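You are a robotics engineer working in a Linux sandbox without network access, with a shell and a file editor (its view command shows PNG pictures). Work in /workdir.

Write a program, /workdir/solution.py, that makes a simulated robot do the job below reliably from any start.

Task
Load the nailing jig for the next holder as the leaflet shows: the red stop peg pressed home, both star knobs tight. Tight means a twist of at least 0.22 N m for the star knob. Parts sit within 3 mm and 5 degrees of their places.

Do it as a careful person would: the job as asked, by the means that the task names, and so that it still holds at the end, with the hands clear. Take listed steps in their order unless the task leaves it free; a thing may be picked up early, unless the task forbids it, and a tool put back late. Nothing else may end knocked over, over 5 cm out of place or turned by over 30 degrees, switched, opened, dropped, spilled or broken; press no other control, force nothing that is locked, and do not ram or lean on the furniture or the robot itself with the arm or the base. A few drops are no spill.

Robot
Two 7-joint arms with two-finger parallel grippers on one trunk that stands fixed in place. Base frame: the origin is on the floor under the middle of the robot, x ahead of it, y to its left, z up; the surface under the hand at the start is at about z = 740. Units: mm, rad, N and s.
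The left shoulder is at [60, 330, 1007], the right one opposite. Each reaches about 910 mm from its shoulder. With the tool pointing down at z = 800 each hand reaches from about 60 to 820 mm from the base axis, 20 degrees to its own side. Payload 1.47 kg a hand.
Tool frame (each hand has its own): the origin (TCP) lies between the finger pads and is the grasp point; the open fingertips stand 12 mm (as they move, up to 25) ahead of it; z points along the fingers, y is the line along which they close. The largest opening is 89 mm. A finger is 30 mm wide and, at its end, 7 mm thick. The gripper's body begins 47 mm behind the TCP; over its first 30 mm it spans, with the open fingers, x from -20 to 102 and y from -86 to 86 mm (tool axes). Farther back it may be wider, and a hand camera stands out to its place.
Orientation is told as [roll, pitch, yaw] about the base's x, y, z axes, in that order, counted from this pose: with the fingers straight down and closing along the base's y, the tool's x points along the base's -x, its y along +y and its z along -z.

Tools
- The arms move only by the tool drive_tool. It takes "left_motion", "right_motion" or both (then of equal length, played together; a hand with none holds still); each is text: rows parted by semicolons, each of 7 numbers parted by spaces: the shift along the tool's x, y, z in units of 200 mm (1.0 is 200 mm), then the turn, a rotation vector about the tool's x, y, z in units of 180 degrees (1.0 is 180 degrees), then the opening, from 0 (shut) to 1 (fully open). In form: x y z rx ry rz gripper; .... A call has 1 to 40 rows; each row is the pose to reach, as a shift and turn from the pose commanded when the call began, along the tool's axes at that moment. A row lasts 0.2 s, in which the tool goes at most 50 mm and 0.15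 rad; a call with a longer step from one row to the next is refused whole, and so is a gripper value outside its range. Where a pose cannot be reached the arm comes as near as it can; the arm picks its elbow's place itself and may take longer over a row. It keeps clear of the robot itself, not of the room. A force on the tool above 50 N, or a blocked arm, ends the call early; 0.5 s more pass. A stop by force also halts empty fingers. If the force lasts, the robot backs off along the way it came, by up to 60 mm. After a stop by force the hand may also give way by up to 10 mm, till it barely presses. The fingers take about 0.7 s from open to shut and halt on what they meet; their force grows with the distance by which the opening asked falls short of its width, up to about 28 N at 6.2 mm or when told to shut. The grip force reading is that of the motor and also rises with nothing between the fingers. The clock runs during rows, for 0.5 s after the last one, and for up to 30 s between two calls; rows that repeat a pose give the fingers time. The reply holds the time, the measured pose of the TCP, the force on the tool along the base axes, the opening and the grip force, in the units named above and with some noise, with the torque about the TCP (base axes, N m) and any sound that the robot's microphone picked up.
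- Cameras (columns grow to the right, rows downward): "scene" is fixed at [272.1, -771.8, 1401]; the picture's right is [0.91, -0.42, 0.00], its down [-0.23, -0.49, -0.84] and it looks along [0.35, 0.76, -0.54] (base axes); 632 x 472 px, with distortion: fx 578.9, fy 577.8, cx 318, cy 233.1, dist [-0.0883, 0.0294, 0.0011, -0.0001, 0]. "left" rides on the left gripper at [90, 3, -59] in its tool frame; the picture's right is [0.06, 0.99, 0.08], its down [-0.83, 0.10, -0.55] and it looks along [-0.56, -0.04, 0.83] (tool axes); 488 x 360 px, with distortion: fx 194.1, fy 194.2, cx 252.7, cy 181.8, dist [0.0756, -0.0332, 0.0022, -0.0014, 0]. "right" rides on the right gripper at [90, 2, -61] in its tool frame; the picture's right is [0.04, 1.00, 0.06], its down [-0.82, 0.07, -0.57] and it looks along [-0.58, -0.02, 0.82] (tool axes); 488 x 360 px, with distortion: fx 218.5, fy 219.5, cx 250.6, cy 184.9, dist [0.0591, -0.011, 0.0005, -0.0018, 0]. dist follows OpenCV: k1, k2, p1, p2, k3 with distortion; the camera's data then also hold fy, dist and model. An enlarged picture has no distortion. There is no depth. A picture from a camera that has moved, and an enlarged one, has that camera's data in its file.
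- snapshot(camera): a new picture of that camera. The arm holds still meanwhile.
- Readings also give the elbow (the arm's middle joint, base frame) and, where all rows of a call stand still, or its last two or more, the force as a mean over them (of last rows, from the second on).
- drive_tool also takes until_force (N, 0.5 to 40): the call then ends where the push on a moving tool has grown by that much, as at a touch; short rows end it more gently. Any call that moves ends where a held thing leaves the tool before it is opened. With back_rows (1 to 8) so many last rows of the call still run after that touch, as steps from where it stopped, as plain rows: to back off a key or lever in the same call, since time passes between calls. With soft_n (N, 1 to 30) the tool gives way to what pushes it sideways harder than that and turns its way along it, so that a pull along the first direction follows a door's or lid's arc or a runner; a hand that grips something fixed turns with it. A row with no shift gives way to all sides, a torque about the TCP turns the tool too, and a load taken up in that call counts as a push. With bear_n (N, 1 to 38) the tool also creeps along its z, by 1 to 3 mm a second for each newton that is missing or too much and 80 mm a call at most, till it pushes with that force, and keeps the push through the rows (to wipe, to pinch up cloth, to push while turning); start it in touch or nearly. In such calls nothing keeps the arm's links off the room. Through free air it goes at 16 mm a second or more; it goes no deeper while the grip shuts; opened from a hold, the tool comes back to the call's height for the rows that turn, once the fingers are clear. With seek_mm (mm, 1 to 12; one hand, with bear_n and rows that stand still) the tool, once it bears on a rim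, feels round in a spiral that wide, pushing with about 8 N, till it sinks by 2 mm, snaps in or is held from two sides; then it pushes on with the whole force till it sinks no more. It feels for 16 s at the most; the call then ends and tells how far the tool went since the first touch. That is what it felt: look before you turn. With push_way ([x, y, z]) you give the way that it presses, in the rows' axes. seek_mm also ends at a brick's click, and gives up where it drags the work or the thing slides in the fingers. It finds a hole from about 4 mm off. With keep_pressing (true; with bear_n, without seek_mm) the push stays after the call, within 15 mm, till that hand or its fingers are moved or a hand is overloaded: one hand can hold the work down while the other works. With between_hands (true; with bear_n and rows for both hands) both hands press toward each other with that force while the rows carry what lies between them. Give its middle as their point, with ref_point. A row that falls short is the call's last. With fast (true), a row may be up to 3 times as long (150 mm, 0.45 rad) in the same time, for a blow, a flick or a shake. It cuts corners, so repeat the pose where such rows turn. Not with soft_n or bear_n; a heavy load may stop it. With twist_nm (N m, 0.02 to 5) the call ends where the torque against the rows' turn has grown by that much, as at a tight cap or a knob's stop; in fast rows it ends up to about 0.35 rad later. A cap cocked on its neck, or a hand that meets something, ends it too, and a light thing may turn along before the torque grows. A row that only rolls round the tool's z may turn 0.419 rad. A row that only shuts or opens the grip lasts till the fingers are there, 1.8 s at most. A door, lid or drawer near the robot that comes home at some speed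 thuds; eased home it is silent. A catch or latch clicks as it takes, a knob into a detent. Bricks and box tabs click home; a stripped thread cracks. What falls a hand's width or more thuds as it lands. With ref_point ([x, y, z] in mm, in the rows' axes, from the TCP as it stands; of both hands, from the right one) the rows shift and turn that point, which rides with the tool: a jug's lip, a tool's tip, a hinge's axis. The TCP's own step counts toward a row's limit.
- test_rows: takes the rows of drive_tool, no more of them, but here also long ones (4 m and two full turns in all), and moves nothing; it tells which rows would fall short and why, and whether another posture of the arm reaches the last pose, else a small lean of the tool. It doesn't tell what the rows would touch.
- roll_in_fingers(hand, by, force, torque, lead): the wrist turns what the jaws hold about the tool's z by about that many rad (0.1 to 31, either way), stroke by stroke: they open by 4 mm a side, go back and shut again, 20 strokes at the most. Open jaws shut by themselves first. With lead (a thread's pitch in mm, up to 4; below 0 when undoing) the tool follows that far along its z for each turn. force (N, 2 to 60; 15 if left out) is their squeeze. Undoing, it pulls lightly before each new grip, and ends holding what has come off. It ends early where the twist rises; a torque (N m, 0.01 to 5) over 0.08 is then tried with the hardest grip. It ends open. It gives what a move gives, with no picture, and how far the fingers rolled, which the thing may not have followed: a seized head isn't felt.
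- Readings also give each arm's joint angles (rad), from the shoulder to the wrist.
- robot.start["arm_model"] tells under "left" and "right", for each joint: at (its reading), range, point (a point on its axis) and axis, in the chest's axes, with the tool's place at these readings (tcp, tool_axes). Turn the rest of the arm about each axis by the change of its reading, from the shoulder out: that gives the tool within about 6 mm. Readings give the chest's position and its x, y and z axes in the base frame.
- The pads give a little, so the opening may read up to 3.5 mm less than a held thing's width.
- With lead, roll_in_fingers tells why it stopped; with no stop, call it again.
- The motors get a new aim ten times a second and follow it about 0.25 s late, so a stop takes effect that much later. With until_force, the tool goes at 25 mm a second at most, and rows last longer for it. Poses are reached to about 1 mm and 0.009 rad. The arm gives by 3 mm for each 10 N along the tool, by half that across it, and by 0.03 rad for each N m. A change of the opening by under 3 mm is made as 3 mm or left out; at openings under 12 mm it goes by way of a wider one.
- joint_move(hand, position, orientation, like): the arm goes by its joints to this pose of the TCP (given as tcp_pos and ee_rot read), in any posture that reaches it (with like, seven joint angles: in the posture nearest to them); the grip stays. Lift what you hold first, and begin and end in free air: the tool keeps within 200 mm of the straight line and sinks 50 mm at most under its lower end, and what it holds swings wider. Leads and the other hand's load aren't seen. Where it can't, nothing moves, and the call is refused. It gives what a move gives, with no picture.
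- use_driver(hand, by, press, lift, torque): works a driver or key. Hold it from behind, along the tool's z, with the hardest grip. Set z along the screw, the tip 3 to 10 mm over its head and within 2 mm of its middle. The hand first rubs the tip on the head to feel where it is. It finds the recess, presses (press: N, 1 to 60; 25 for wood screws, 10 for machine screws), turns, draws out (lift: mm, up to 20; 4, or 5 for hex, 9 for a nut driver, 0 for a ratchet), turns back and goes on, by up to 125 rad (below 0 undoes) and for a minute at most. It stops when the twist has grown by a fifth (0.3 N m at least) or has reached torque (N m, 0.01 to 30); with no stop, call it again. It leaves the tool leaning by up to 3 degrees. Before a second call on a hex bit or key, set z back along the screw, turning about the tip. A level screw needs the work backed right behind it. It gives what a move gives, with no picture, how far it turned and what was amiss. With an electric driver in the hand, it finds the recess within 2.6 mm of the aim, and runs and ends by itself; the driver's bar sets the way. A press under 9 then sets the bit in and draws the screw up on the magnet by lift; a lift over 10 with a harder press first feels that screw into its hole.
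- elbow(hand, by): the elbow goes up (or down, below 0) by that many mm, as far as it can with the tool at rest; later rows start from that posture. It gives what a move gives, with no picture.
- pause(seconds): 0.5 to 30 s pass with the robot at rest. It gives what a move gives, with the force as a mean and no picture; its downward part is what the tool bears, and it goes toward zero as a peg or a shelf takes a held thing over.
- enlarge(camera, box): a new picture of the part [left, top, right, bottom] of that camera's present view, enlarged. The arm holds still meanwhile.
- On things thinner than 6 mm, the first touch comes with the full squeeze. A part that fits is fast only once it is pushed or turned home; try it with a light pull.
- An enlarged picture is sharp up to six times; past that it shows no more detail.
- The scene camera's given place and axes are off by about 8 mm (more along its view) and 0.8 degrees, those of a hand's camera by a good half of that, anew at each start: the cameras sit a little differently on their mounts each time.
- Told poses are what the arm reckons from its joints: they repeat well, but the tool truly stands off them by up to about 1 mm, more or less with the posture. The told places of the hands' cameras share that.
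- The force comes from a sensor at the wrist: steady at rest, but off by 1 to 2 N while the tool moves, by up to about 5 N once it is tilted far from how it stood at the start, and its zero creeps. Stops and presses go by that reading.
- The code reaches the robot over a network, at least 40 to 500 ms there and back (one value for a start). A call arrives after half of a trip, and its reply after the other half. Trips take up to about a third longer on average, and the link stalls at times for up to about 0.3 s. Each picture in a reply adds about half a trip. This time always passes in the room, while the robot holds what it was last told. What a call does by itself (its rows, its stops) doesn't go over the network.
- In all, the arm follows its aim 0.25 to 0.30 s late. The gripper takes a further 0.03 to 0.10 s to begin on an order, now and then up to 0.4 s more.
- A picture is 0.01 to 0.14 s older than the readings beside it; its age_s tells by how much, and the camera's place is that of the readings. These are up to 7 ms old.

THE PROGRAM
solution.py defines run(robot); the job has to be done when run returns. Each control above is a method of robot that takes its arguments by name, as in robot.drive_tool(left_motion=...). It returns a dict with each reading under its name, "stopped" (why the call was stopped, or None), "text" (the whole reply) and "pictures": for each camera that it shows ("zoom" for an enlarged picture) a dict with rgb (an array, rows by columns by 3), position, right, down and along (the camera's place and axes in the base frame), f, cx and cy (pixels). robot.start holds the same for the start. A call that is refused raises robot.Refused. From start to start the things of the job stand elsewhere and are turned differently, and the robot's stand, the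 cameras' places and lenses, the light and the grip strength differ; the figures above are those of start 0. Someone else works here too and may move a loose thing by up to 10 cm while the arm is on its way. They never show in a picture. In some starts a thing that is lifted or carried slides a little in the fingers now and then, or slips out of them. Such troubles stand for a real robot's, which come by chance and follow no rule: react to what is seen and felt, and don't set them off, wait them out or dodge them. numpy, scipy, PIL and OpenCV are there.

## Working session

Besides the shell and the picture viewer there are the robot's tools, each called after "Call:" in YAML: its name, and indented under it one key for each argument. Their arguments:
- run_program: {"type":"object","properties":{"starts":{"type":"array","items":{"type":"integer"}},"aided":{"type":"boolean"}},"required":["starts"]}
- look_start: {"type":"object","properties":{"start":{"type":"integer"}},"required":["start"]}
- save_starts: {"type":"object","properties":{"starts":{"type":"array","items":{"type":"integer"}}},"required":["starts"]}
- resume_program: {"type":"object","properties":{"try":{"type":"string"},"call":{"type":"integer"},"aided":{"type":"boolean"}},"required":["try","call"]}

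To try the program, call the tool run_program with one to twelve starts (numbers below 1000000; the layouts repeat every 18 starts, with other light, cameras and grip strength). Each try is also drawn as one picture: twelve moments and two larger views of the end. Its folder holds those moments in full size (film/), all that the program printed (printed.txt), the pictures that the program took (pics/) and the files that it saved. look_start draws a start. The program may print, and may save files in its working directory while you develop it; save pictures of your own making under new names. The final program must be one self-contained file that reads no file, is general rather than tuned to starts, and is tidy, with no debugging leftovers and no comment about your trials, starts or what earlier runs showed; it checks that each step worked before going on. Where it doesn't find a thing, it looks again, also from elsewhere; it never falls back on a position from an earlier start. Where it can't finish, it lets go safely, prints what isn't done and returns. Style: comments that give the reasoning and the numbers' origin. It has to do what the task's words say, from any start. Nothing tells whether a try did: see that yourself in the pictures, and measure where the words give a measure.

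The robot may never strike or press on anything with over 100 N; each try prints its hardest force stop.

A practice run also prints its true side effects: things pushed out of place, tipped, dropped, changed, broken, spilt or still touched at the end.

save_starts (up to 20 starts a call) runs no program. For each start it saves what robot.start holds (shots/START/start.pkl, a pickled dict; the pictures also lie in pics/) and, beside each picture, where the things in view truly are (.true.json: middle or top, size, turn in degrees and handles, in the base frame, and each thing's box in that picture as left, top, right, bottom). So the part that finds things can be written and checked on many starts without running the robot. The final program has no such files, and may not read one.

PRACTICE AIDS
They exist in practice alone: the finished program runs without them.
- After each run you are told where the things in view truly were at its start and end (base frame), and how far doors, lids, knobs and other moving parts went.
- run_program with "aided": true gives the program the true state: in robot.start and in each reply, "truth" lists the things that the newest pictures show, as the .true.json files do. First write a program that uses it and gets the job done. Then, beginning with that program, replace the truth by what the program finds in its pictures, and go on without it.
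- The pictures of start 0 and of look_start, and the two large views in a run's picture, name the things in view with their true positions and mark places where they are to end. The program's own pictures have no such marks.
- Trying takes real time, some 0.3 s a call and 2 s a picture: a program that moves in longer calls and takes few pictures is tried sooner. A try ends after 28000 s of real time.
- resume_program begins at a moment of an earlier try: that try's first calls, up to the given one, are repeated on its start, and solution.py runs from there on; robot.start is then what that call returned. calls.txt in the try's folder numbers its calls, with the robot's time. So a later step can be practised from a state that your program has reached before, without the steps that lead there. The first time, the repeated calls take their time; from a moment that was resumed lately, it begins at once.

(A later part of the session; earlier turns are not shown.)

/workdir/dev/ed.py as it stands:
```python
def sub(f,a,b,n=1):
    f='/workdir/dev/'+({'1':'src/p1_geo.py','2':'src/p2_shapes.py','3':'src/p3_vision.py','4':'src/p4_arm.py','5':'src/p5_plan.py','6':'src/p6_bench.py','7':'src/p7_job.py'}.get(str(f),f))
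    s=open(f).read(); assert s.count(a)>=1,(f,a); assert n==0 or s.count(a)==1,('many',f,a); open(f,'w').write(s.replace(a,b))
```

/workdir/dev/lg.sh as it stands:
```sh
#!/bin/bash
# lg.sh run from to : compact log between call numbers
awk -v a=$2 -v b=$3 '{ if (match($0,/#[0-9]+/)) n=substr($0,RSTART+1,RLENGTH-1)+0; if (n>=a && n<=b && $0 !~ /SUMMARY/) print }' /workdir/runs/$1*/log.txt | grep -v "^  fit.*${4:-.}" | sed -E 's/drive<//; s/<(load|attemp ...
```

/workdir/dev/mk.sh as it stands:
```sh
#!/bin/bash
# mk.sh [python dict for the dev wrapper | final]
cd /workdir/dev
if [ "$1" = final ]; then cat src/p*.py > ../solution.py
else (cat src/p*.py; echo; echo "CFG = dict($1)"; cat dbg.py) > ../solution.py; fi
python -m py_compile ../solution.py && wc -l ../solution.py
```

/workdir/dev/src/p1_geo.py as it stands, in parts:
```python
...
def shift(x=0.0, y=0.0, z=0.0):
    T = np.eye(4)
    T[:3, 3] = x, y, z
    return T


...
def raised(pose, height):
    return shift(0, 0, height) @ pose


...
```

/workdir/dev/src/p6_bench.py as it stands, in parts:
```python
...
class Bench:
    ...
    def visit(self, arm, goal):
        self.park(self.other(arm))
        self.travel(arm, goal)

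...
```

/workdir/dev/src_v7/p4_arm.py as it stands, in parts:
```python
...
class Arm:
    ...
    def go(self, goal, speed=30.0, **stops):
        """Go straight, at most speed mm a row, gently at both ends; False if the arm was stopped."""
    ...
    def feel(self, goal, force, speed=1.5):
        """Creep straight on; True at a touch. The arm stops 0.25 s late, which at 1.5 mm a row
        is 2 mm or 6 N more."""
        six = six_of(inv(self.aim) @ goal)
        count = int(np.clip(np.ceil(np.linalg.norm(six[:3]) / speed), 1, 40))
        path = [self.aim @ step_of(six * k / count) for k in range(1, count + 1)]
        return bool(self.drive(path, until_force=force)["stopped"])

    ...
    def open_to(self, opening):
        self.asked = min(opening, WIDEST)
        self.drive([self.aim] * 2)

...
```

```bash
cd /workdir/dev; cat src/p7_job.py
```

```text
# --------------------------------------------------------------------------
# The job
# --------------------------------------------------------------------------
class Job(Bench):
    def __init__(self, robot):
        super().__init__(robot)
        self.begun = False
        self.fastened = []                 # names of parts, once for each time that they proved fast
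        self.homes = {}                    # kind: the pose from which one was last taken
        self.shaken = False                # something has fallen or jammed since the jig was examined
        self.chance = np.random.default_rng(0)

    def seat(self, part):
        return self.jig.pose @ scaled(part.seat, self.scale)

    def ways(self, part, body=None):
        return Ways(self.arms, part, self.jig, self.room(body), self.table,
                    lambda: self.chance.random() * self.failures)

    def waiting(self, kind):
        return [part for part in PARTS if part.kind == kind and part.name not in self.seated]

    def begin(self):
        """Find all things first: each one is also in the way of the hands."""
        left, right = self.calibrate(self.left), self.calibrate(self.right)
        fit(left + right, {self.jig: spread(3, [0.1, 0.1, 1])}, reaches=(4, 2.5, 1.5, 1, 0.8),
            calibrate=True, spacing=2.5)
        self.find_leaflet([min(views, key=lambda view: view.f) for views in (left, right)])
        for kind in ("core", "guide", "knob", "side", "peg"):
            self.stock(kind, len(self.waiting(kind)), thorough=False)
        self.begun = True

    def forget(self, body, stray=False):
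        """A body is not where it was thought to be."""
        body.stray = body.stray or stray
        self.loose = [other for other in self.loose if other is not body]
        self.seated = {name: other for name, other in self.seated.items() if other is not body}
        self.fastened = [name for name in self.fastened if name in self.seated]
        self.missed[body.kind] = body

    # ---- taking ----
    def take(self, way, body):
        """Look once more from just behind the grip, go in by touch and shut the fingers."""
        arm, grip = way.arm, way.grip
        if not arm.go(back(body.pose @ grip.tool, 35), until_force=5):
            raise Trouble("the hand met something")
        if self.sight(arm, body) < SEEN or tilt_of(body.pose @ grip.tool) > tilt_of(arm.tool) + 15:
            raise Trouble("it is no longer where it was")
        arm.go(back(body.pose @ grip.tool, 30), 10, until_force=5)
        arm.feel(body.pose @ grip.tool, 5, 2.5)
        if (inv(body.pose @ grip.tool) @ arm.tool)[2, 3] < -3:
            raise Trouble("the fingers met something")
        arm.open_to(0)
        # The pads give: the opening may read 3.5 mm less than the width.
        if not max(grip.width - 4.5, 4) < arm.opening < grip.width + 3:
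            arm.open_to(way.opening)
            raise Trouble("the fingers missed it")
        pose = inv(arm.tool) @ body.pose
        pose[1, 3] -= (pose @ grip.tool)[1, 3]         # the pads centre it
        arm.load, arm.grip = Body(body.shape, pose, self.scale, arm), grip

    def pick(self, way, body):
        arm = way.arm
        self.park(self.other(arm))
        self.travel(arm, back(body.pose @ way.grip.tool, 35))
        arm.open_to(way.opening)
        self.forget(body)                              # should this fail, it is looked for anew
        if self.size_up(way, body, -EX) < SEEN or tilt_of(body.pose @ way.grip.tool) > STEEPEST + 5:
            raise Trouble("it is no longer where it was")
        self.take(way, body)
        if not body.stray:
            self.homes[body.kind] = body.pose
        if not arm.go(raised(arm.aim, 40), 15, until_force=35):
            self.release(arm, way.opening)
            raise Trouble("it is stuck")
        return arm

    def fetch(self, part):
        """Find a part of this kind and pick it up; gives the arm that holds it."""
        self.stock(part.kind, len(self.waiting(part.kind)))
        bodies = list(filter(self.on_jig, self.lying(part.kind))) or self.lying(part.kind)
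        if not bodies:
            raise Trouble("it is not to be found")
        choices = [(self.ways(part, body), body) for body in bodies]
        for plan in (Ways.straight, Ways.roundabout):
            # One that has fallen goes first, as it may lie on the other.
            options = [(not body.stray, *plan(ways, body.pose), body) for ways, body in choices]
            for *_, way, body in sorted(options, key=itemgetter(0, 1)):
                if way:
                    return self.pick(way, body)
        ways, body = choices[0]
        stroke = ways.shoving(body)
        self.forget(body, stray=bool(stroke))
        if stroke:
            body.pose = shift(*stroke.move) @ body.pose
            self.shove(*stroke)
        raise Trouble("no hand can get at it as it lies")

    def shove(self, arm, start, move, dragging):
        """Fingers that drag keep the few newtons of their touch; those that push stay clear below."""
        self.visit(arm, raised(start, 25))
        arm.open_to(0)
        if arm.go(raised(start, 25), until_force=4):
            if arm.feel(raised(start, -5 * dragging), 2) and not dragging:
                arm.go(raised(arm.aim, 2))
            arm.feel(shift(*move) @ arm.aim, 10 if dragging else 4, 2.5)
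        arm.go(raised(arm.aim, 60), 15)

    def slides(self, arm):
        """How the load may have slid between the pads, out to their very tips, and swung; held by
        tapered edges, also turned."""
        pads, shifts = shift(0, 0, tip_ahead(arm.opening) - 7), shift(0, 0, 9) @ grid((13.5, 0, 16.5), 1.5)
        moves = [shifts @ pads @ turn(EY, pitch) @ turn(EZ, roll) @ inv(pads)
                 for pitch in range(-18, 19, 2) for roll in (range(-4, 5, 2) if arm.opening > 42 else [0])]
        return inv(arm.load.pose) @ np.concatenate(moves) @ arm.load.pose

    def hand_over(self, giver, way):
        taker, meeting = way.arm, way.pose @ giver.grip.tool
        self.visit(giver, meeting)
        giver.go(meeting)
        body = self.body(giver.load.kind, giver.tool @ giver.load.pose)
        taker.open_to(way.opening)
        taker.swing(back(way.pose @ way.grip.tool, 110))
        if self.size_up(way, body, 3 * giver.tool[:3, 2] - EX + EZ, self.slides(giver)) < SEEN:
            raise Trouble("the other hand does not see it")
        if differ(inv(giver.tool) @ body.pose, inv(giver.grip.tool), 9, 7):
            giver.load.pose = inv(giver.tool) @ body.pose
            giver.grip = giver.true_grip()
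            raise Trouble("it has slid too far for the grip that the other hand meant to take")
        self.take(way, body)
        self.release(giver, giver.opening + 14)
        giver.go(back(giver.aim, 70), 20)
        return taker

    # ---- putting ----
    def measure(self, arm):
        """How the load sits in the fingers."""
        if self.gauge(arm, arm.load, self.slides(arm), gliding(arm.load, EY, 2, 2)) < SEEN:
            raise Trouble("it is not in the fingers as it was")

    def lower(self, part, way, ways):
        """Bring the load over its seat and down until it touches; if that is too soon, up again
        and down a little to one side."""
        def goal():
            return self.jig.pose @ seat @ inv(arm.load.pose)
        arm, seat = way.arm, inv(self.jig.pose) @ way.pose
        self.visit(arm, way.pose @ way.grip.tool)
        self.measure(arm)
        over = arm.drawn_in(raised(goal(), ways.rise + 6), 40)
        if over is None or not ways.room.let_by(arm, way.pose @ inv(arm.load.pose), arm.opening + 4, (0.6, 2)):
            arm.grip = arm.true_grip()
            raise Trouble("it has slid too far to be seated in the way that was meant")
        if np.linalg.norm((arm.aim - goal())[:2, 3]) > 4:
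            arm.go(over, 15, until_force=part.force)
        # The guide's holes have play enough for its edge to catch on a pin: it slants away from them.
        slant = shift(*-1.2 * self.jig.pose[:3, 1] * (part.kind == "guide"))
        for x, y in ((0, 0), (0, 0), (1.2, 0), (-1.2, 0), (0, 1.2), (0, -1.2)):
            arm.go(raised(goal(), part.hover), 10, until_force=part.force)
            self.measure(arm)
            arm.go(shift(x, y, part.hover) @ goal(), 10, until_force=part.force)
            arm.feel(shift(x, y, -3) @ slant @ goal(), part.force)
            if (arm.tool - goal())[2, 3] < part.short and (part.kind != "knob" or self.engage(arm)):
                return
            arm.go(raised(arm.aim, 6), 10)
        self.shaken = True
        raise Trouble("it does not go into its seat")

    def release(self, arm, opening):
        body = self.body(arm.load.kind, arm.tool @ arm.load.pose)
        arm.load = None
        arm.open_to(opening)
        arm.go(back(arm.aim, 40), 10)
        return body

    def resting_places(self, arm, room):
        """Where such a part stood before; else clear spots of the table, with the hand above it, first
        those between the arms. The fingertips may reach below it, so it hangs a little clear."""
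        load = arm.load
        if load.kind in self.homes:
            yield from self.homes.pop(load.kind) @ np.array(TURNS[load.kind])
        up = max(np.r_[np.eye(3), -np.eye(3)], key=lambda axis: -axis @ load.pose[2, :3])
        rest = inv(frame(np.roll(up, 1), np.cross(up, np.roll(up, 1)), up, [0, 0, 0]))
        points = load.shape.surface(4.0) * self.scale
        height = self.table - apply(rest, points)[:, 2].min()
        for (gap, clear), y, x, yaw in product([(45, 4), (25, 4), (12, 15)], sorted(range(-360, 361, 40), key=abs),
                                               range(470, 720, 40), range(0, 360, 90)):
            pose = shift(x, y, height + clear) @ turn(EZ, yaw) @ rest
            if on_table(self.jig, apply(pose, points)) and room.miss(apply(raised(pose, gap), points), gap):
                yield pose

    def put_down(self, arm):
        """Set the load down by touch, outside the jig. It may settle, so it is then looked for anew."""
        ways, arm.grip = self.ways(self.waiting(arm.load.kind)[0]), arm.true_grip()
        places = (ways.access(arm, arm.grip, pose) for pose in self.resting_places(arm, ways.room))
        way = next(filter(None, places), None)
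        if way is None:
            raise Trouble("there is no room to put it down")
        goal = way.pose @ arm.grip.tool
        self.visit(arm, goal)
        if arm.go(raised(goal, 40), until_force=4):
            arm.feel(raised(goal, -20), 4)
        self.forget(self.release(arm, way.opening), stray=True)

    def examine(self, arm, part):
        """Look at a part in the jig: its shift (mm) and turn (degrees) from its seat, or None."""
        body = self.seated[part.name]
        before = body.pose
        if self.gauge(arm, body, grid((6, 6, 6), 1.2), spread(2, 2), [self.seat(part)]) < SEEN:
            body.pose = before
            return None
        off = inv(self.seat(part)) @ body.pose
        turned = min(np.linalg.norm(six_of(off @ alike)[3:]) for alike in TURNS[part.kind])
        return off[:3, 3], angle(off[:3, 2], EZ) if part.kind in ("peg", "knob") else np.degrees(turned)

    def confirm(self, arm, part):
        """A part that is not in its seat counts as loose again. The task allows 3 mm and 5 degrees;
        the pictures are good to about 0.7 mm and 0.5 degrees. A peg stands proud until it is pressed;
        a guide that is not flat would squeeze the face slat aside."""
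        body, most = self.seated[part.name], 1.3 if part.kind == "guide" else 3.5
        for _ in range(2):
            found = self.examine(arm, part)
            if found and np.linalg.norm(found[0][:2 if part.kind == "peg" else 3]) < 2.3 and found[1] < most:
                return
            self.visit(arm, self.over_jig(arm))
        self.forget(body, stray=True)
        if found:
            self.loose.append(body)
        raise Trouble("the %s is not in its seat" % part.name)

    def over_jig(self, arm):
        return pointing_down(*self.jig.pose[:2, 3] - (20, 0), self.table + 200, 10 * arm.sign)

    def review(self):
        """See that a mishap has not shifted the parts that no others hold down."""
        self.shaken = False
        self.visit(self.right, self.over_jig(self.right))
        for part in reversed(PARTS):
            if part.name in self.seated and part.kind not in ("peg", "knob"):
                self.confirm(self.right, part)
                if part.kind in ("face", "guide"):
                    break

    def clear_jig(self, but):
        """Take off the jig what has fallen on it and is not yet due."""
        for body in [body for body in self.loose if body.stray and body.kind != but and self.on_jig(body)]:
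            way = self.ways(self.waiting(body.kind)[0], body).roundabout(body.pose)[1]
            if way:
                self.put_down(self.pick(way, body))

    def load(self, part):
        arm = next((arm for arm in self.arms if arm.load), None)
        if arm and arm.load.kind != part.kind:
            arm = self.put_down(arm)
        if arm is None:
            # What has fallen is found first, or it would be taken for the part that it covers.
            if self.shaken and self.stock(part.kind, len(self.waiting(part.kind))):
                self.review()
            self.clear_jig(part.kind)
            arm = self.fetch(part)
        ways = self.ways(part)
        way = ways.placing(arm, arm.grip)
        if way is None:
            way = ways.passing(arm, arm.grip)[1]
            if way is None:
                self.put_down(arm)
                raise Trouble("as it was held it could not be seated")
            arm = self.hand_over(arm, way)
            way = ways.placing(arm, arm.grip)
        self.lower(part, way, ways)
        self.seated[part.name] = self.release(arm, way.opening)
        if part.kind != "knob":                        # that one was tried with a pull
            self.confirm(arm, part)

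    # ---- fastening ----
    def upright_over(self, body, place, width, yaws):
        """The easier arm, and its tool pose with the fingertips at this place on the body."""
        options = [(arm, back(place @ turn(EZ, yaw) @ DOWN, tip_ahead(width)))
                   for arm in self.arms for yaw in yaws]
        room = self.room(body)
        for arm, tool in sorted(options, key=lambda option: strain(*option)):
            if arm.posture(raised(tool, 40)) is not None and room.let_by(arm, tool, width + 14):
                return arm, tool
        raise Trouble("no hand can get at it")

    def press(self, part):
        """Press the peg home with the shut fingers; gripped, it would slide up between them."""
        top = raised(self.seat(part), PEG_TOP * self.scale)
        arm, tool = self.upright_over(self.seated[part.name], top, 0, range(0, 360, 15))
        self.visit(arm, raised(tool, 35))
        arm.open_to(0)
        arm.go(raised(tool, 14), 10, until_force=3)
        touched = arm.feel(raised(tool, -5), 3)
        # The arm gives way under the push, sideways too, which would cock the peg in its hole.
        # So the push grows in steps, and each one takes back the drift and yields to the side force
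        # of the last. Push fits take up to 35 N; the robot stops at 50 N.
        rest, start, moved, snapped = arm.rest_force(), arm.tool, np.zeros(3), False
        for _ in range(25 if touched else 0):
            push, drift = arm.read("ft_force") - rest, (arm.tool - start) @ (0, 0, tip_ahead(0), 1)
            firm = push[2] > 25 if snapped else push[2] > 40 and np.linalg.norm(push[:2]) < 3
            if firm or (arm.tool - tool)[2, 3] < -5:
                break
            step = np.r_[0.2 * push[:2] - 0.8 * drift[:2], -np.clip(0.5 * (43 - push[2]), 0, 3.5)]
            reply = arm.drive([shift(*step) @ arm.aim] * 3)
            moved += step
            snapped = snapped or "snap" in reply["text"]
            if reply["stopped"]:
                break
        arm.go(shift(*-moved) @ arm.aim, 8)
        arm.go(raised(tool, 40))
        arm.open_to(60)
        found = self.examine(arm, part)
        # Unpressed it stands 5 mm proud. Where the pictures don't show it, the sound has to do.
        if not (found[0][2] < 1.5 + snapped if found else snapped):
            self.confirm(arm, part)
            raise Trouble("it has not gone home")
        self.fastened.append(part.name)

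    def engage(self, arm):
        """Start the knob on its stud under a light push, and try it with a light pull: the fingers
        must not open before the thread holds it."""
        start, knob = arm.aim, arm.aim @ arm.load.pose
        free = 165 + arm.sign * np.degrees(arm.read("joint angles")[6])      # what the wrist can still turn
        path = [knob @ turn(EZ, -yaw) @ inv(arm.load.pose) for yaw in np.arange(0, min(free, 300), 8)]
        arm.drive(path, bear_n=5)
        low = arm.tool
        arm.feel(raised(arm.aim, 9), 9, 1.0)
        if (arm.tool - low)[2, 3] < 3.5:
            arm.go(low, 5)
            return True
        arm.drive([raised(pose, 9) for pose in path[::-1] + [start]], until_force=9)
        return False

    def tighten(self, part):
        """Turn a knob until the wrist feels the twist, and see that it is down on the guide."""
        knob, width = self.seated[part.name], 35.5 * self.scale
        place = shift(*self.seat(part)[:2, 3], knob.pose[2, 3] + 4) @ turn(EZ, yaw_of(knob.pose))
        arm, tool = self.upright_over(knob, place, width, range(0, 360, 60))
        self.visit(arm, raised(tool, 20))
        arm.open_to(width + 14)
        arm.go(raised(tool, 20), 10, until_force=4)
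        arm.feel(tool, 4)
        arm.open_to(0)
        gripped, firm, rolled = abs(arm.opening - width) < 4, False, 0.0
        # It takes about six turns, of which one call makes three. The twist asked for is well over
        # the 0.22 N m of the task, as the wrist feels it only to some 0.05 N m.
        for _ in range(5 if gripped else 0):
            reply = arm.call("roll_in_fingers", hand=arm.side, by=25.0, torque=0.33, lead=1.5 * self.scale)
            arm.aim = arm.tool
            firm, rolled = "torque asked for" in reply["text"], rolled + reply["fingers rolled"]
            if firm:
                break
        arm.open_to(width + 14)
        arm.go(raised(arm.aim, 40), 10)
        found = self.examine(arm, part)
        if not gripped and not found:
            self.forget(knob, stray=True)
        # Half a radian may be the fingers settling on the lobes. More than that may have drawn the
        # guide down from under the other knob, whose second try then counts no longer.
        if rolled > 0.6:
            self.fastened = list(dict.fromkeys(self.fastened))
        if not firm or (found and found[0][2] > 3):
            raise Trouble("it is not tight on the guide")
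        self.fastened.append(part.name)

    # ---- the whole ----
    def steps(self):
        """What is still to do, in the leaflet's order: (name, action)."""
        if not self.begun:
            yield "find the jig", self.begin
        for part in PARTS:
            if part.name not in self.seated:
                yield "seat the " + part.name, partial(self.load, part)
            if part.kind == "peg" and part.name not in self.fastened:
                yield "press the stop peg home", partial(self.press, part)
            if part.kind == "knob" and part.name not in self.fastened:
                yield "tighten the " + part.name, partial(self.tighten, part)
        for part in PARTS:
            if part.kind == "knob" and self.fastened.count(part.name) < 2:
                yield "try the %s again" % part.name, partial(self.tighten, part)

    def recover(self, let_go):
        """Note what has fallen, back empty hands off, and if asked put down what is held."""
        self.left.call("pause", seconds=1.5)           # emptied fingers shut, what fell comes to rest
        for arm in self.arms:
            arm.aim = arm.tool
            if arm.load and arm.opening < 3:
                self.forget(self.body(arm.load.kind, arm.tool @ arm.load.pose), stray=True)
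                arm.load, self.shaken = None, True
            if not arm.load and self.headroom(arm, arm.tool) < 100:
                arm.go(back(arm.aim, 50), 15, until_force=10)
        for arm in self.arms:
            if arm.load and let_go:
                self.put_down(arm)

    def attempt(self, name, action):
        try:
            action()
            return True
        except (Trouble, self.left.robot.Refused) as trouble:
            print("Could not %s: %s." % (name, trouble))
            return False

    def run(self):
        """A step gets eight tries in a row; a part that fails twice as it is held is taken anew."""
        for _ in range(45):
            step = next(self.steps(), None)
            if step is None or self.failures == 8:
                break
            self.failures = 0 if self.attempt(*step) else self.failures + 1
            if self.failures:
                self.attempt("get clear", partial(self.recover, self.failures % 2 == 0))
        for arm in self.arms:
            if arm.load:
                self.attempt("let go", partial(self.put_down, arm))
        for arm in self.arms:
            self.attempt("take the %s hand away" % arm.side, partial(self.park, arm))
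        undone = [name for name, _ in self.steps()]
        print("Not done: %s." % "; ".join(undone) if undone else "The jig is loaded.")


def run(robot):
    Job(robot).run()
```

```bash
cd /workdir/dev; cat dbg.py; cat x_drop.py; cat x_drop2.py; cat ed.py; cat st.py
```

```text
# ================= development only =================
import pickle, time, os, sys, traceback, json
from PIL import Image
np.set_printoptions(precision=2, suppress=True, linewidth=200)
DBG = dict(n=0, k=0, rgbs=[], truth=None, last=None, ev=[])
_print = print
_LOG = open('log.txt', 'w')
def print(*a, **k):
    k['file'] = _LOG; _print(*a, **k); _LOG.flush()
    who = sys._getframe(1).f_code.co_name
    if who in ('attempt', 'run', 'give_up') and not str(a[0]).startswith('=='): DBG['ev'].append('#%d %s' % (DBG['n'], ' '.join(map(str, a))[:110]))
_call = Arm.call
def _dcall(self, name, **kw):
    DBG['n'] += 1
    try: r = _call(self, name, **kw)
    except Exception as e:
        if isinstance(e, Trouble): DBG['ev'].append('#%d SLIP at %s' % (DBG['n'], self.tool[:3, 3].round()))
        print('   #%d RAISED' % DBG['n'], name, kw.get('position'), self.tool[:3, 3], e); raise
    if r.get('truth'): DBG['truth'] = r['truth']
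    if name not in ('enlarge', 'snapshot'):
        ex = [l for l in r['text'].split('\n') if not l.startswith(('left_', 'right_', 'chest', 'time', 'left joints', 'right joints', 'truth'))]
        f = sys._getframe(1); who = []
        while f and len(who) < 4:
            who.append(f.f_code.co_name); f = f.f_back
        T = self.tool
        if 'left the tool' in r['text']: DBG['ev'].append('#%d SLIP at %s' % (DBG['n'], T[:3, 3].round()))
        print('   #%d t%.0f %s %s' % (DBG['n'], r['time'], self.side[0], '<'.join(who)), T[:3, 3].round(1), 'yaw %.1f tilt %.1f' % (yaw_of(T @ DOWN), tilt_of(T)), 'F', self.read('ft_force'), 'M', self.read('moment'), 'op', self.opening, 'gf', float(self.read('gripper_force')),
              {k: v for k, v in kw.items() if not k.endswith('motion') and k not in ('hand', 'position', 'orientation', 'like')} or '', ' | '.join(ex).replace('the force on the tool changed by as much as was asked; the commanded pose now lies on the row\'s line, as far along as the tool got', 'TOUCH'))
    return r
Arm.call = _dcall
def _kind(b):
    return next((k for k, s in SHAPES.items() if s is b.shape), 'fingers')
def _draw(views, bodies, others, tag):
    ims = []
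    for v in views[:4]:
        im = np.ascontiguousarray((255 * (v.rgb / 255) ** .8).astype(np.uint8))
        for b in bodies:
            for p in v.visible(b, [*bodies, *others], 2.5)[2]:
                cv2.circle(im, (int(p[0] * 16), int(p[1] * 16)), 7, (0, 255, 255), -1, cv2.LINE_AA, 4)
        ims.append(im[::-1, ::-1])
    DBG['k'] += 1
    os.makedirs('ov', exist_ok=True)
    name = 'ov/%03d_%s.jpg' % (DBG['n'], tag)
    Image.fromarray(np.concatenate(ims, 1)).save(name, quality=88)
    return name
def _world(b):
    return (b.arm.tool @ b.pose) if b.arm else b.pose
_choose = choose
def choose(views, body, poses, uncertain, others=(), *a, **k):
    p0 = body.pose
    who = sys._getframe(1).f_code.co_name
    if who == 'gauge': who = sys._getframe(2).f_code.co_name
    if who not in ('find_resting', 'find_racked', 'calibrate', 'scour', 'find_block') and CFG.get('dump', 1):
        os.makedirs('dump', exist_ok=True); DBG['rgbs'] = [id(v.rgb) for v in views]
        _P(open('dump/%03d_%s_%s.pkl' % (DBG['n'], who, _kind(body)), 'wb')).dump(dict(views=views, body=body, poses=poses, uncertain=uncertain, others=list(others), a=a, k=k))
    s = _choose(views, body, poses, uncertain, others, *a, **k)
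    if who not in ('find_resting', '<listcomp>') and not (who in ('find_racked', 'scour') and s < .3):
        d = six_of(inv(p0) @ body.pose); W = _world(body)
        print('  see #%d %s %s %.2f' % (DBG['n'], who, _kind(body), s), 'at', W[:3, 3].round(1), 'yaw %.1f' % yaw_of(W), 'moved', d[:3], np.degrees(d[3:]), _draw(views, [body], others, '%s_%s_%d' % (who, _kind(body), DBG['k'])))
        DBG.setdefault('log', []).append((DBG['n'], who, _kind(body), s))
    return s
_fit = fit
def fit(views, free, others=(), *a, **k):
    p0 = {b: b.pose for b in free}
    r = _fit(views, free, others, *a, **k)
    who = sys._getframe(1).f_code.co_name
    if who != 'choose':
        for b in free:
            d = six_of(inv(p0[b]) @ b.pose); W = _world(b)
            print('  fit #%d %s %s %.2f' % (DBG['n'], who, _kind(b), support(views[:3], b, [*free, *others])), 'at', W[:3, 3].round(1), 'yaw %.2f s %.4f' % (yaw_of(W), b.scale), 'moved', d[:3], np.degrees(d[3:]))
        if who != 'gauge': _draw(views, list(free), others, '%s_fit' % who)
    return r

class _P(pickle.Pickler):
    def persistent_id(self, o):
        if isinstance(o, Shape):
            for k, s in SHAPES.items():
                if s is o: return 'S:' + k
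        if o is DBG['robot']: return 'robot'
        if isinstance(o, type) and o.__name__ in ('Job', 'Arm', 'Body', 'Shape', 'Part', 'View', 'Bench', 'Grip', 'Way'): return 'C:' + o.__name__
        if isinstance(o, np.ndarray) and o.ndim == 3 and o.shape[0] >= 360 and o.shape[2] == 3:
            if o.dtype != np.uint8: return 'none'
            return ('png', cv2.imencode('.jpg', o, [cv2.IMWRITE_JPEG_QUALITY, 99, cv2.IMWRITE_JPEG_SAMPLING_FACTOR, cv2.IMWRITE_JPEG_SAMPLING_FACTOR_444])[1].tobytes()) if id(o) in DBG['rgbs'] else ('zeros', o.shape)
class _U(pickle.Unpickler):
    def persistent_load(self, p):
        if p == 'none': return None
        if isinstance(p, tuple): return np.zeros(p[1], np.uint8) if p[0] == 'zeros' else cv2.imdecode(np.frombuffer(p[1], np.uint8), 1)
        return DBG['robot'] if p == 'robot' else SHAPES[p[2:]] if p[0] == 'S' else globals()[p[2:]]
_attempt = Job.attempt
class _Stop(Exception): pass
_NAMES = ['find the jig', 'seat the core', 'seat the far side slat', 'seat the near side slat', 'seat the face slat', 'seat the stop peg', 'press the stop peg home', 'seat the nail guide', 'seat the left knob', 'tighten the left knob', 'seat the right knob', 'tighten the right knob', 'try the left knob again', 'try the right knob again']
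def _dattempt(self, name, step):
    if name in _NAMES:
        k = _NAMES.index(name)
        print('== step', k, name, 'call #%d' % DBG['n'], 'cpu %.0f' % time.process_time())
        DBG['rgbs'] = []
        try: _P(open('ck%d_%d.pkl' % (k, DBG['n']), 'wb')).dump((k, DBG['n'], self))
        except Exception as e: print('no checkpoint', e)
        if k >= CFG.get('until', 99): raise _Stop
        DBG['step'] = k
    return _attempt(self, name, step)
Job.attempt = _dattempt
_examine = Job.examine
def _dexamine(self, arm, part):
    r = _examine(self, arm, part)
    print('  EXAMINE #%d' % DBG['n'], part.name, r and (r[0], '%.1f' % r[1]))
    DBG.setdefault('ex', []).append('%s %.2f/' % (part.name[:6], DBG['log'][-1][3]) + ('%.1f/%.1f' % (np.linalg.norm(r[0]), r[1]) if r else 'NONE'))
    return r
Job.examine = _dexamine
def _logway(name):
    f = getattr(Ways, name)
    def g(self, *a):
        t = time.process_time(); r = f(self, *a); w = r if name == 'placing' else r[1]
        if sys._getframe(1).f_code.co_name in ('fetch', 'load', 'clear_jig') or name in ('straight', 'roundabout'):
            print('  WAY', name, w and (w.arm.side, 'cost %.1f' % w.grip.cost, 'w %.1f op %.1f' % (w.grip.width, w.opening), 'tips', apply(w.grip.tool, [0, 0, tip_ahead(w.grip.width)]).round(1), 'tilt %.0f yaw %.0f' % (tilt_of(w.pose @ w.grip.tool), yaw_of(w.pose @ w.grip.tool @ DOWN))), 'cpu %.1f' % (time.process_time() - t))
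        return r
    setattr(Ways, name, g)
for _n in ('straight', 'roundabout', 'placing', 'passing'): _logway(_n)
_relief = relief
def relief(views, heights):
    os.makedirs('dump', exist_ok=True); DBG['rgbs'] = [id(v.rgb) for v in views]
    L = sys._getframe(1).f_locals
    _P(open('dump/%03d_relief_%s.pkl' % (DBG['n'], L['kind']), 'wb')).dump(dict(views=views, heights=heights, job=L['self'], kind=L['kind']))
    return _relief(views, heights)
exec(CFG.get('extra', ''))
def run(robot):
    DBG['robot'] = robot
    if CFG.get('resume'):
        first, DBG['n'], job = _U(open(CFG['resume'], 'rb')).load()
        job.left.readings.update(robot.start)
    else:
        job = Job(robot)
    DBG['job'] = job
    try: (globals().get('_instead') or Job.run)(job)
    except _Stop: pass
    except Exception:
        DBG['ev'].append('CRASH ' + traceback.format_exc()[-200:]); print('==', traceback.format_exc())
    try: _P(open('ckE_%d.pkl' % DBG['n'], 'wb')).dump((99, DBG['n'], job))
    except Exception as e: print('no checkpoint', e)
    _print('steps', 14 - len(list(job.steps())), 'calls', DBG['n'], 'cpu %.0f' % time.process_time(), '|', ' | '.join(DBG['ev']))
    print('== SUMMARY steps', 14 - len(list(job.steps())), ' | '.join(DBG['ev']), '||', '; '.join(DBG.get('ex', [])))
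_pick = Job.pick; _done = set()
def _dpick(self, way, body):
    arm = _pick(self, way, body)
    key = DBG['step']
    if key not in _done and key in CFG.get('drop', range(20)):
        _done.add(key)
        if CFG.get('H'): arm.go(raised(arm.aim, CFG['H']))
        load, arm.load = arm.load, None
        arm.open_to(arm.opening + 4); arm.load = load
        DBG['ev'].append('DROP %s' % body.kind)
        arm.open_to(0)
    return arm
Job.pick = _dpick
_measure = Job.measure; _done = set()
def _dmeasure(self, arm):
    key = DBG['step']
    rng = np.random.default_rng(int(abs(DBG['robot'].start['left_tcp_pos'][0]) * 10))
    steps = CFG.get('drop') or rng.choice([1, 2, 3, 4, 5, 7, 8, 10], CFG.get('N', 3), replace=False)
    if key not in _done and key in steps:
        _done.add(key)
        if CFG.get('side'):
            rng = np.random.default_rng([key, int(abs(DBG['robot'].start['left_tcp_pos'][0]) * 10)])
            arm.go(shift(rng.uniform(-40, 0), rng.uniform(0, 50) * arm.sign, 0) @ arm.aim)
        load, arm.load = arm.load, None
        arm.open_to(arm.opening + 4); arm.load = load
        DBG['ev'].append('DROP %s' % load.kind)
        arm.open_to(0)
    return _measure(self, arm)
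Job.measure = _dmeasure
def sub(f,a,b,n=1):
    f='/workdir/dev/'+({'1':'src/p1_geo.py','2':'src/p2_shapes.py','3':'src/p3_vision.py','4':'src/p4_arm.py','5':'src/p5_plan.py','6':'src/p6_bench.py','7':'src/p7_job.py'}.get(str(f),f))
    s=open(f).read(); assert s.count(a)>=1,(f,a); assert n==0 or s.count(a)==1,('many',f,a); open(f,'w').write(s.replace(a,b))
# st.py run pattern... : stack overlays into a.png
import sys,glob,numpy as np
from PIL import Image
run=glob.glob('/workdir/runs/'+sys.argv[1]+'*')[0]
fs=[f for p in sys.argv[2:] for f in sorted(glob.glob(run+'/ov/'+p+'*'))]
ims=[Image.open(f) for f in fs]; W=1952; x=y=0; pos=[]
for i in ims:
    if x+i.width>W and x: x=0;y+=360
    pos.append((x,y)); x+=i.width
o=Image.new('RGB',(max(p[0]+i.width for p,i in zip(pos,ims)),y+360))
from PIL import ImageDraw
for p,i,f in zip(pos,ims,fs): o.paste(i,p); ImageDraw.Draw(o).text((p[0]+3,p[1]+3),f.split('/')[-1],fill=(255,255,0))
o.save('/workdir/dev/a.png'); print([f.split('/')[-1] for f in fs])
```

```bash
cd /workdir/dev; cat > e.py <<'EOF'
from ed import sub
sub(7,'''        """Fingers that drag keep the few newtons of their touch; those that push stay clear below."""
        self.visit(arm, raised(start, 25))
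        arm.open_to(0)
        if arm.go(raised(start, 25), until_force=4):
            if arm.feel(raised(start, -5 * dragging), 2) and not dragging:
                arm.go(raised(arm.aim, 2))
            arm.feel(shift(*move) @ arm.aim, 10 if dragging else 4, 2.5)
''','''        """Fingers that drag bear on the part with many times its weight; those that push stay clear
        of what is below them."""
        self.visit(arm, raised(start, 25))
        arm.open_to(0)
        if arm.go(raised(start, 25), until_force=4):
            touched = arm.feel(raised(start, -5 * dragging), 2)
            if not dragging:
                arm.go(raised(arm.aim, 2 * touched))
                arm.feel(shift(*move) @ arm.aim, 4, 2.5)
            elif touched:
                arm.go(shift(*move) @ arm.aim, 8, bear_n=5)
''')
EOF
python e.py; ./mk.sh "resume='/workdir/dev/ck50.pkl', until=4"
```

```text
2175 ../solution.py
```

Call:
resume_program:
  try: "030_start50"
  call: 93

```text
start 50: the program ran to its end; ended at 519 s after 155 calls; force stops 0; side effects: none; picture: runs/036_start50/film.png
truly, at the start (base frame, mm): side slat middle [657.0, 327.0, 779.0], turned 92.0 degrees; side slat middle [570.0, 326.0, 779.0], turned -88.0 degrees; tapered core middle [597.0, -177.0, 777.0], turned -82.0 degrees; face slat middle [613.0, 327.0, 796.0], turned 92.0 degrees; nail guide middle [760.0, -233.0, 762.0], turned -116.0 degrees; stop peg middle [532.0, 145.0, 804.0], turned -40.0 degrees; star knob middle [517.0, -16.0, 757.0], turned -78.0 degrees; star knob middle [484.0, -111.0, 757.0], turned -98.0 degrees; peg block middle [532.0, 145.0, 760.0], turned -43.0 degrees; slat stand middle [613.0, 327.0, 761.0], turned -88.0 degrees
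truly, at the end (base frame, mm): side slat middle [638.0, 52.0, 815.0], turned -81.0 degrees; side slat middle [711.0, 56.0, 806.0], turned -90.0 degrees; tapered core middle [675.0, 54.0, 794.0], turned -86.0 degrees; face slat middle [613.0, 327.0, 796.0], turned 92.0 degrees; nail guide middle [760.0, -233.0, 762.0], turned -116.0 degrees; stop peg middle [532.0, 145.0, 804.0], turned -40.0 degrees; star knob middle [517.0, -16.0, 757.0], turned -78.0 degrees; star knob middle [484.0, -111.0, 757.0], turned -98.0 degrees; peg block middle [532.0, 145.0, 760.0], turned -43.0 degrees; slat stand middle [613.0, 327.0, 761.0], turned -88.0 degrees; leaflet middle [934.0, 162.0, 885.0], turned -89.0 degrees
steps 4 calls 248 cpu 60 | #154 Could not seat the near side slat: no hand can get at it as it lies. | #176 Could not seat the near side slat: no hand can get at it as it lies.
```

```bash
cd /workdir/dev; W=170 ./lg.sh 036 90 250 | grep -v "go<scour" | grep -v "^ fit" | head -150
```

```text
== step 2 seat the far side slat call #93 cpu 0
 #94 t190 l swing<travel<visit<scour [678. 96.6 958.8] yaw 10.0 tilt 0.1 F [0. 0.1 0.1] op 0.0 
 see #104 scour side 0.67 at [806.7 98.7 752.4] yaw -85.0 moved [806.72 98.71 752.41] [3.2 -3.32 -84.91] 
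 see #106 is_there side 0.75 at [806.4 99.1 751.7] yaw -85.2 moved [0.45 0.25 -0.72] [0.78 3.61 179.74] 
 #107 t210 l swing<travel<park<visit [449.8 250.2 1069.6] yaw -45.1 tilt 28.1 F [-0.5 0.2 -0.1] op 0.0 
 #108 t217 r swing<travel<visit<review [644.2 47.8 948.7] yaw -10.1 tilt 0.2 F [-0.3 -0.1 -0.1] op 44.3 
 see #112 examine core 0.63 at [674.8 54.5 766.5] yaw -85.5 moved [-0.03 -0.11 -0.05] [-0.13 0.03 0.06] 
 EXAMINE #112 core (array([-0.24, 0.51, 0.18]), '0.2')
 WAY straight ('left', 'cost 1.9', 'w 7.2 op 17.2', 'tips', array([-21.4, 11. , 0.]), 'tilt 7 yaw -88') cpu 0.3
 WAY straight None cpu 0.1
 #113 t227 r swing<travel<park<pick [450.2 -250.1 1070.4] yaw 44.9 tilt 28.1 F [-0.1 0. -0.3] op 44.3 
 #114 t229 l swing<travel<pick<fetch [570.8 339.9 909.4] yaw -88.2 tilt 7.6 F [-0.2 0.4 0.2] op 0.0 
 #115 t230 l open_to<pick<fetch [570.6 339.8 909.6] yaw -88.2 tilt 7.6 F [-0.2 0.3 0.2] op 16.7 
 #116 t234 l go<size_up<pick [490.2 337.4 912.] yaw -88.2 tilt 7.6 F [-0.3 0.5 0.2] op 16.7 uf8 
 #118 t237 l go<size_up<pick [570. 339.7 909.5] yaw -88.2 tilt 7.6 F [-0.1 0.5 0.1] op 16.7 
 see #120 sight side 0.71 at [568.9 326. 783.3] yaw -87.9 moved [0.47 1.33 -0.19] [-0.47 0.29 -0.37] 
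 #121 t241 l go<take<pick [571.4 338.7 854.7] yaw -88.2 tilt 8.0 F [-0.2 0.5 0.2] op 16.7 uf5 
 see #123 sight side 0.71 at [569.1 325.6 783.4] yaw -88.2 moved [0.48 0.18 -0.25] [0.79 -0.3 0.12] 
 #124 t243 l go<take<pick [570.1 338.9 850.] yaw -88.1 tilt 7.7 F [0.1 0.6 0.2] op 16.7 uf5 
 #125 t246 l feel<take<pick [569.1 342.6 820.3] yaw -88.1 tilt 7.7 F [-0.2 0.4 0.1] op 16.7 uf5 
 #126 t248 l open_to<take<pick [569.3 342.5 820.5] yaw -88.2 tilt 7.7 F [0. 0.5 0.3] op 7.1 
 #127 t250 l go<pick<fetch [569.3 342.6 860.3] yaw -88.1 tilt 7.7 F [0. 0.6 -0.3] op 7.1 uf35 
 WAY placing ('left', 'cost 1.9', 'w 7.2 op 31.2', 'tips', array([-21.4, 11. , 0.]), 'tilt 0 yaw -90') cpu 0.1
 #128 t252 l go<travel<visit [569.9 343.3 947.7] yaw -88.2 tilt 7.3 F [-0.1 0.7 -0.3] op 7.1 
 #129 t255 l swing<travel<visit<lower [706.5 79.8 954.] yaw -90.3 tilt 0.2 F [-0.5 0.5 -0.1] op 7.1 
 see #133 measure side 0.57 at [706.5 57.9 919.4] yaw -90.4 moved [0.31 -0.02 -0.21] [0.59 0.02 0.11] 
 #134 t259 l go<lower [706.9 80. 939.7] yaw -90.2 tilt 0.5 F [-0.2 0.7 -0.1] op 7.1 uf5 
 #135 t263 l go<lower [710.3 78.2 880.9] yaw -90.2 tilt 0.7 F [-0.3 0.5 0.] op 7.1 uf5 
 see #139 measure side 0.60 at [709.9 56.7 845.8] yaw -90.2 moved [-0.19 -0.3 0.05] [0.03 -0.02 0.19] 
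 #140 t267 l go<lower [710.4 78.5 881.9] yaw -90.2 tilt 0.7 F [-0.2 0.5 -0.1] op 7.1 uf5 
 #141 t274 l feel<lower [711. 77.6 844.2] yaw -90.3 tilt 1.1 F [-0.3 0.7 0.7] op 7.1 uf5 r28 TOUCH
 #142 t275 l open_to<release [711. 77.6 844.3] yaw -90.3 tilt 1.1 F [-0.4 0.3 0.1] op 31.6 
 #143 t277 l go<release [710.9 77.2 884.3] yaw -90.3 tilt 1.1 F [-0.3 0.5 0.] op 31.6 
 see #147 examine side 0.65 at [710.5 55.8 808.9] yaw -90.0 moved [0.4 -0.23 -0.03] [0.41 0.29 0.02] 
 EXAMINE #147 far side slat (array([0.41, 0.46, -0.24]), '0.3')
== step 3 seat the near side slat call #147 cpu 9
 WAY straight None cpu 0.1
 WAY roundabout None cpu 0.2
 #148 t283 l go<travel<visit [710.3 77.7 907.6] yaw -90.3 tilt 1.1 F [-0.2 0.4 -0.1] op 31.6 
 #149 t285 l swing<travel<visit<shove [794.8 141.8 912.7] yaw -60.6 tilt 12.0 F [-0.6 0.4 -0.1] op 31.6 
 #150 t286 l open_to<shove<fetch [794.9 141.4 911.8] yaw -60.7 tilt 12.1 F [-0.5 0.7 0.] op 0.0 
 #151 t292 l go<shove<fetch [798.2 140.5 804.4] yaw -60.7 tilt 12.1 F [-0.1 0.4 0.1] op 0.0 uf4 
 #152 t296 l feel<shove<fetch [798.1 140.3 782.4] yaw -60.7 tilt 12.0 F [-0.5 0.3 0.3] op 0.0 uf2 r18 TOUCH
 #153 t304 l go<shove<fetch [786. 319.3 782.3] yaw -60.8 tilt 12.5 F [0.6 0.1 4.9] op 0.0 {'bear_n': 5} 
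 #154 t306 l go<shove<fetch [784.3 319.8 837.1] yaw -60.7 tilt 12.1 F [-0.4 0.4 -0.2] op 0.0 
Could not seat the near side slat: no hand can get at it as it lies.
 #155 t309 l recover<run [784.1 319.8 837.4] yaw -60.7 tilt 12.1 F [-0.3 0.4 -0.1] op 0.0 {'seconds': 1.5} 
 #156 t312 l go<recover [774.3 322.4 885.8] yaw -60.7 tilt 12.1 F [-0.4 0.4 0.2] op 0.0 uf10 
== step 3 seat the near side slat call #156 cpu 11
 #157 t313 l go<travel<visit [773.8 322.6 909.7] yaw -60.7 tilt 12.1 F [-0.4 0.3 0.2] op 0.0 
 #158 t319 l swing<travel<visit<scour [718.2 273.3 958.4] yaw 25.7 tilt 0.3 F [-0.3 0.7 0.1] op 0.0 
 see #168 scour side 0.66 at [793.3 278. 750.9] yaw -84.5 moved [793.29 278. 750.93] [1.09 -2.14 -84.46] 
 see #170 is_there side 0.79 at [793.1 278.1 750.6] yaw -84.2 moved [0.12 0.17 -0.29] [-0.55 -2.1 -179.75] 
 WAY straight None cpu 0.1
 WAY roundabout None cpu 0.1
 #171 t360 l swing<travel<visit<shove [784.1 318.6 909.7] yaw -45.8 tilt 11.8 F [-0.3 0.6 0.1] op 0.0 
 #172 t361 l open_to<shove<fetch [784.2 318.6 909.9] yaw -45.9 tilt 11.8 F [-0.5 0.7 -0.1] op 0.0 
 #173 t366 l go<shove<fetch [784. 318.1 803.] yaw -45.6 tilt 11.9 F [-0.5 0.5 0.2] op 0.0 uf4 
 #174 t370 l feel<shove<fetch [784.2 318.4 782.6] yaw -45.6 tilt 11.9 F [-0.5 0.6 0.7] op 0.0 uf2 r17 TOUCH
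 #175 t376 l go<shove<fetch [709. 409.3 782.5] yaw -45.6 tilt 12.4 F [1.6 0.2 4.8] op 0.0 {'bear_n': 5} 
 #176 t378 l go<shove<fetch [706.7 408.8 837.4] yaw -45.6 tilt 12.0 F [-0.3 0.5 0.1] op 0.0 
Could not seat the near side slat: no hand can get at it as it lies.
 #177 t381 l recover<run [706.5 408.9 837.2] yaw -45.6 tilt 11.9 F [-0.5 0.4 0.1] op 0.0 {'seconds': 1.5} 
 #178 t384 l go<recover [695.8 409.3 886.1] yaw -45.6 tilt 11.9 F [-0.4 0.6 0.1] op 0.0 uf10 
== step 3 seat the near side slat call #178 cpu 35
 #179 t385 l go<travel<visit [695.7 409. 910.3] yaw -45.6 tilt 12.0 F [-0.4 0.7 -0.1] op 0.0 
 #180 t386 l go<travel<visit [697.6 395.8 909.5] yaw -45.6 tilt 11.9 F [-0.2 0.3 0.2] op 0.0 
 #181 t393 l swing<travel<visit<scour [703.1 301.2 957.8] yaw 29.3 tilt 0.3 F [0. 0.4 0.] op 0.0 
 #182 t394 l go<travel<visit [701.8 315.4 958.] yaw 29.4 tilt 0.3 F [-0.3 0.4 0.4] op 0.0 uf8 
 see #192 scour side 0.59 at [715.5 368.1 753.2] yaw -83.9 moved [715.54 368.06 753.22] [-133.17 119.59 -2.69] 
 see #194 is_there side 0.76 at [715.2 367.4 753.8] yaw -83.8 moved [-0.59 -0.42 -0.57] [-1.04 0.77 179.94] 
 WAY straight None cpu 0.1
 WAY roundabout ('left', 'cost 4.4', 'w 49.4 op 59.4', 'tips', array([45. , 0. , -2.1]), 'tilt 1 yaw -84') cpu 11.2
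 #195 t426 l swing<travel<pick<fetch [719.5 323.3 907.3] yaw -83.7 tilt 0.8 F [-0.4 0.4 0.3] op 0.0 
 #196 t427 l open_to<pick<fetch [719.4 323.3 906.9] yaw -83.7 tilt 0.8 F [-0.4 0.4 0.3] op 59.2 
 see #198 sight side 0.78 at [716.7 367.9 753.2] yaw -83.5 moved [-0.36 1.52 -0.62] [0.4 1.6 0.29] 
 #199 t433 l go<take<pick [720.6 322.8 808.] yaw -83.7 tilt 1.2 F [-0.4 0.6 0.3] op 59.2 uf5 
 see #201 sight side 0.83 at [716.6 368. 752.6] yaw -83.4 moved [-0.03 -0.1 -0.57] [-0.11 -0.54 0.07] 
 #202 t435 l go<take<pick [721.3 322.4 803.3] yaw -83.3 tilt 0.7 F [-0.3 0.5 0.3] op 59.2 uf5 
 #203 t439 l feel<take<pick [721.8 323.2 773.1] yaw -83.3 tilt 0.8 F [-0.3 0.6 0.2] op 59.2 uf5 
 #204 t440 l open_to<take<pick [721.8 323.2 773.2] yaw -83.3 tilt 0.8 F [-0.2 0.7 0.3] op 50.5 
 #205 t443 l go<pick<fetch [721.4 323.5 813.1] yaw -83.2 tilt 0.8 F [-0.3 0.5 0.] op 50.5 uf35 
 WAY placing None cpu 0.0
 WAY passing ('right', 'cost 1.2', 'w 7.2 op 31.2', 'tips', array([-21.7, 6. , 0.]), 'tilt 46 yaw -3') cpu 4.3
 #206 t449 l go<travel<visit [721.4 323.4 908.] yaw -83.2 tilt 0.8 F [-0.2 0.4 -0.3] op 50.5 
 #207 t450 l go<travel<visit [721.3 323.3 939.5] yaw -83.2 tilt 0.8 F [-0.2 0.8 -0.5] op 50.5 
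 #208 t454 l swing<travel<visit<hand_over [494.5 14.1 954.5] yaw 179.8 tilt 44.0 F [-0.6 0.3 0.2] op 49.6 
 #209 t455 l go<hand_over [494.9 14.3 922.1] yaw 179.8 tilt 44.0 F [-0.6 0.2 0.3] op 49.6 
 #210 t456 r open_to<hand_over [450.3 -250. 1070.3] yaw 45.0 tilt 28.1 F [-0.5 0.4 0.1] op 31.6 
 #211 t458 r swing<hand_over [553.5 -101.1 1005.3] yaw -2.6 tilt 46.2 F [-0.5 0.1 0.3] op 31.6 
 #212 t462 r go<size_up<hand_over [553. -157.2 947.5] yaw -2.7 tilt 46.2 F [-0.5 0.2 0.] op 31.6 uf8 
 #214 t465 r go<size_up<hand_over [553.2 -100.8 1005.1] yaw -2.6 tilt 46.2 F [-0.7 -0.1 0.] op 31.6 
 see #216 sight side 0.54 at [544.5 -1.9 905.1] yaw 176.4 moved [-4.81 -0.43 -2.37] [0.26 -5.06 0.4] 
 #217 t471 r go<take<hand_over [562.5 -49. 949.5] yaw -6.1 tilt 45.2 F [-0.3 0.1 0.2] op 31.6 uf5 
 see #219 sight side 0.70 at [544.9 -2.3 904.7] yaw 176.4 moved [-0.45 0.04 -0.5] [-0.5 -0.03 0.04] 
 #220 t473 r go<take<hand_over [563.9 -47.4 945.5] yaw -6.1 tilt 46.0 F [-0.3 0.3 0.3] op 31.6 uf5 
 #221 t477 r feel<take<hand_over [565. -25.6 924.4] yaw -6.1 tilt 46.0 F [-0.2 0.3 0.2] op 31.6 uf5 
 #222 t478 r open_to<take<hand_over [565.1 -25.7 924.7] yaw -6.1 tilt 46.0 F [-0.3 0.3 0.3] op 7.1 
 #223 t480 l open_to<release<hand_over [495. 14.2 922.3] yaw 179.8 tilt 44.0 F [-0.5 0.3 0.2] op 63.5 
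 #224 t482 l go<release<hand_over [494.7 42. 950.8] yaw 179.9 tilt 44.0 F [-0.6 0.1 0.5] op 63.5 
 #225 t484 l go<hand_over [495. 90.6 1001.4] yaw 179.9 tilt 44.0 F [-0.8 0.1 -0.2] op 63.5 
 WAY placing ('right', 'cost 1.2', 'w 7.2 op 31.2', 'tips', array([-21.7, 6. , 0.]), 'tilt 0 yaw 99') cpu 0.0
 #226 t488 l swing<travel<park<visit [450.3 250.4 1069.6] yaw -45.1 tilt 28.2 F [-0.3 0.1 0.2] op 63.5 
 #227 t489 r go<travel<visit [564.8 -25.6 931.6] yaw -6.0 tilt 46.0 F [-0.5 0.3 -0.2] op 7.1 
 #228 RAISED joint_move [628.3447777009671, 67.74266210507288, 947.7779100740877] [564.8 -25.6 931.6] it found no way there; nothing moved
 #229 t492 r swing<swing<travel<visit [601.1 58.6 951.8] yaw 51.6 tilt 30.3 F [-0.4 0.2 -0.6] op 7.1 
 #230 t495 r swing<swing<travel<visit [628. 67.3 947.1] yaw 99.0 tilt 0.3 F [-0.6 0.6 -0.2] op 7.1 
 see #234 measure side 0.58 at [631.6 46.1 918.3] yaw -80.7 moved [-0.28 0.75 -0.24] [0.04 0.29 -0.08] 
 #235 t499 r go<lower [631.6 71.1 934.4] yaw 99.0 tilt 0.2 F [-0.4 0.5 0.] op 7.1 uf5 
 #236 t502 r go<lower [635.1 73.3 875.8] yaw 99.0 tilt 0.4 F [-0.6 0.4 -0.2] op 7.1 uf5 
 see #240 measure side 0.66 at [638.6 51.8 846.4] yaw -80.7 moved [-0.09 -0.78 0.05] [-0.13 0.01 0.16] 
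 #241 t506 r go<lower [635.1 73.2 877.] yaw 99.0 tilt 0.2 F [0. 0.5 0.1] op 7.1 uf5 
 #242 t513 r feel<lower [634.7 73.4 839.3] yaw 99.0 tilt 0.1 F [-1. -0.2 4.2] op 7.1 uf5 
 #243 t515 r open_to<release [634.6 73.3 839.2] yaw 99.0 tilt 0.0 F [-0.4 0.4 0.3] op 31.3 
 #244 t517 r go<release [634.7 73.4 875.7] yaw 99.0 tilt 0.0 F [-0.5 0.5 -0.2] op 31.3 
 see #248 examine side 0.68 at [638.2 52. 809.7] yaw -80.7 moved [-0.26 -0.16 0.18] [0.13 -0. 0.08] 
 EXAMINE #248 near side slat (array([-0.35, 0.3 , 0.05]), '0.4')
== step 4 seat the face slat call #248 cpu 60
```

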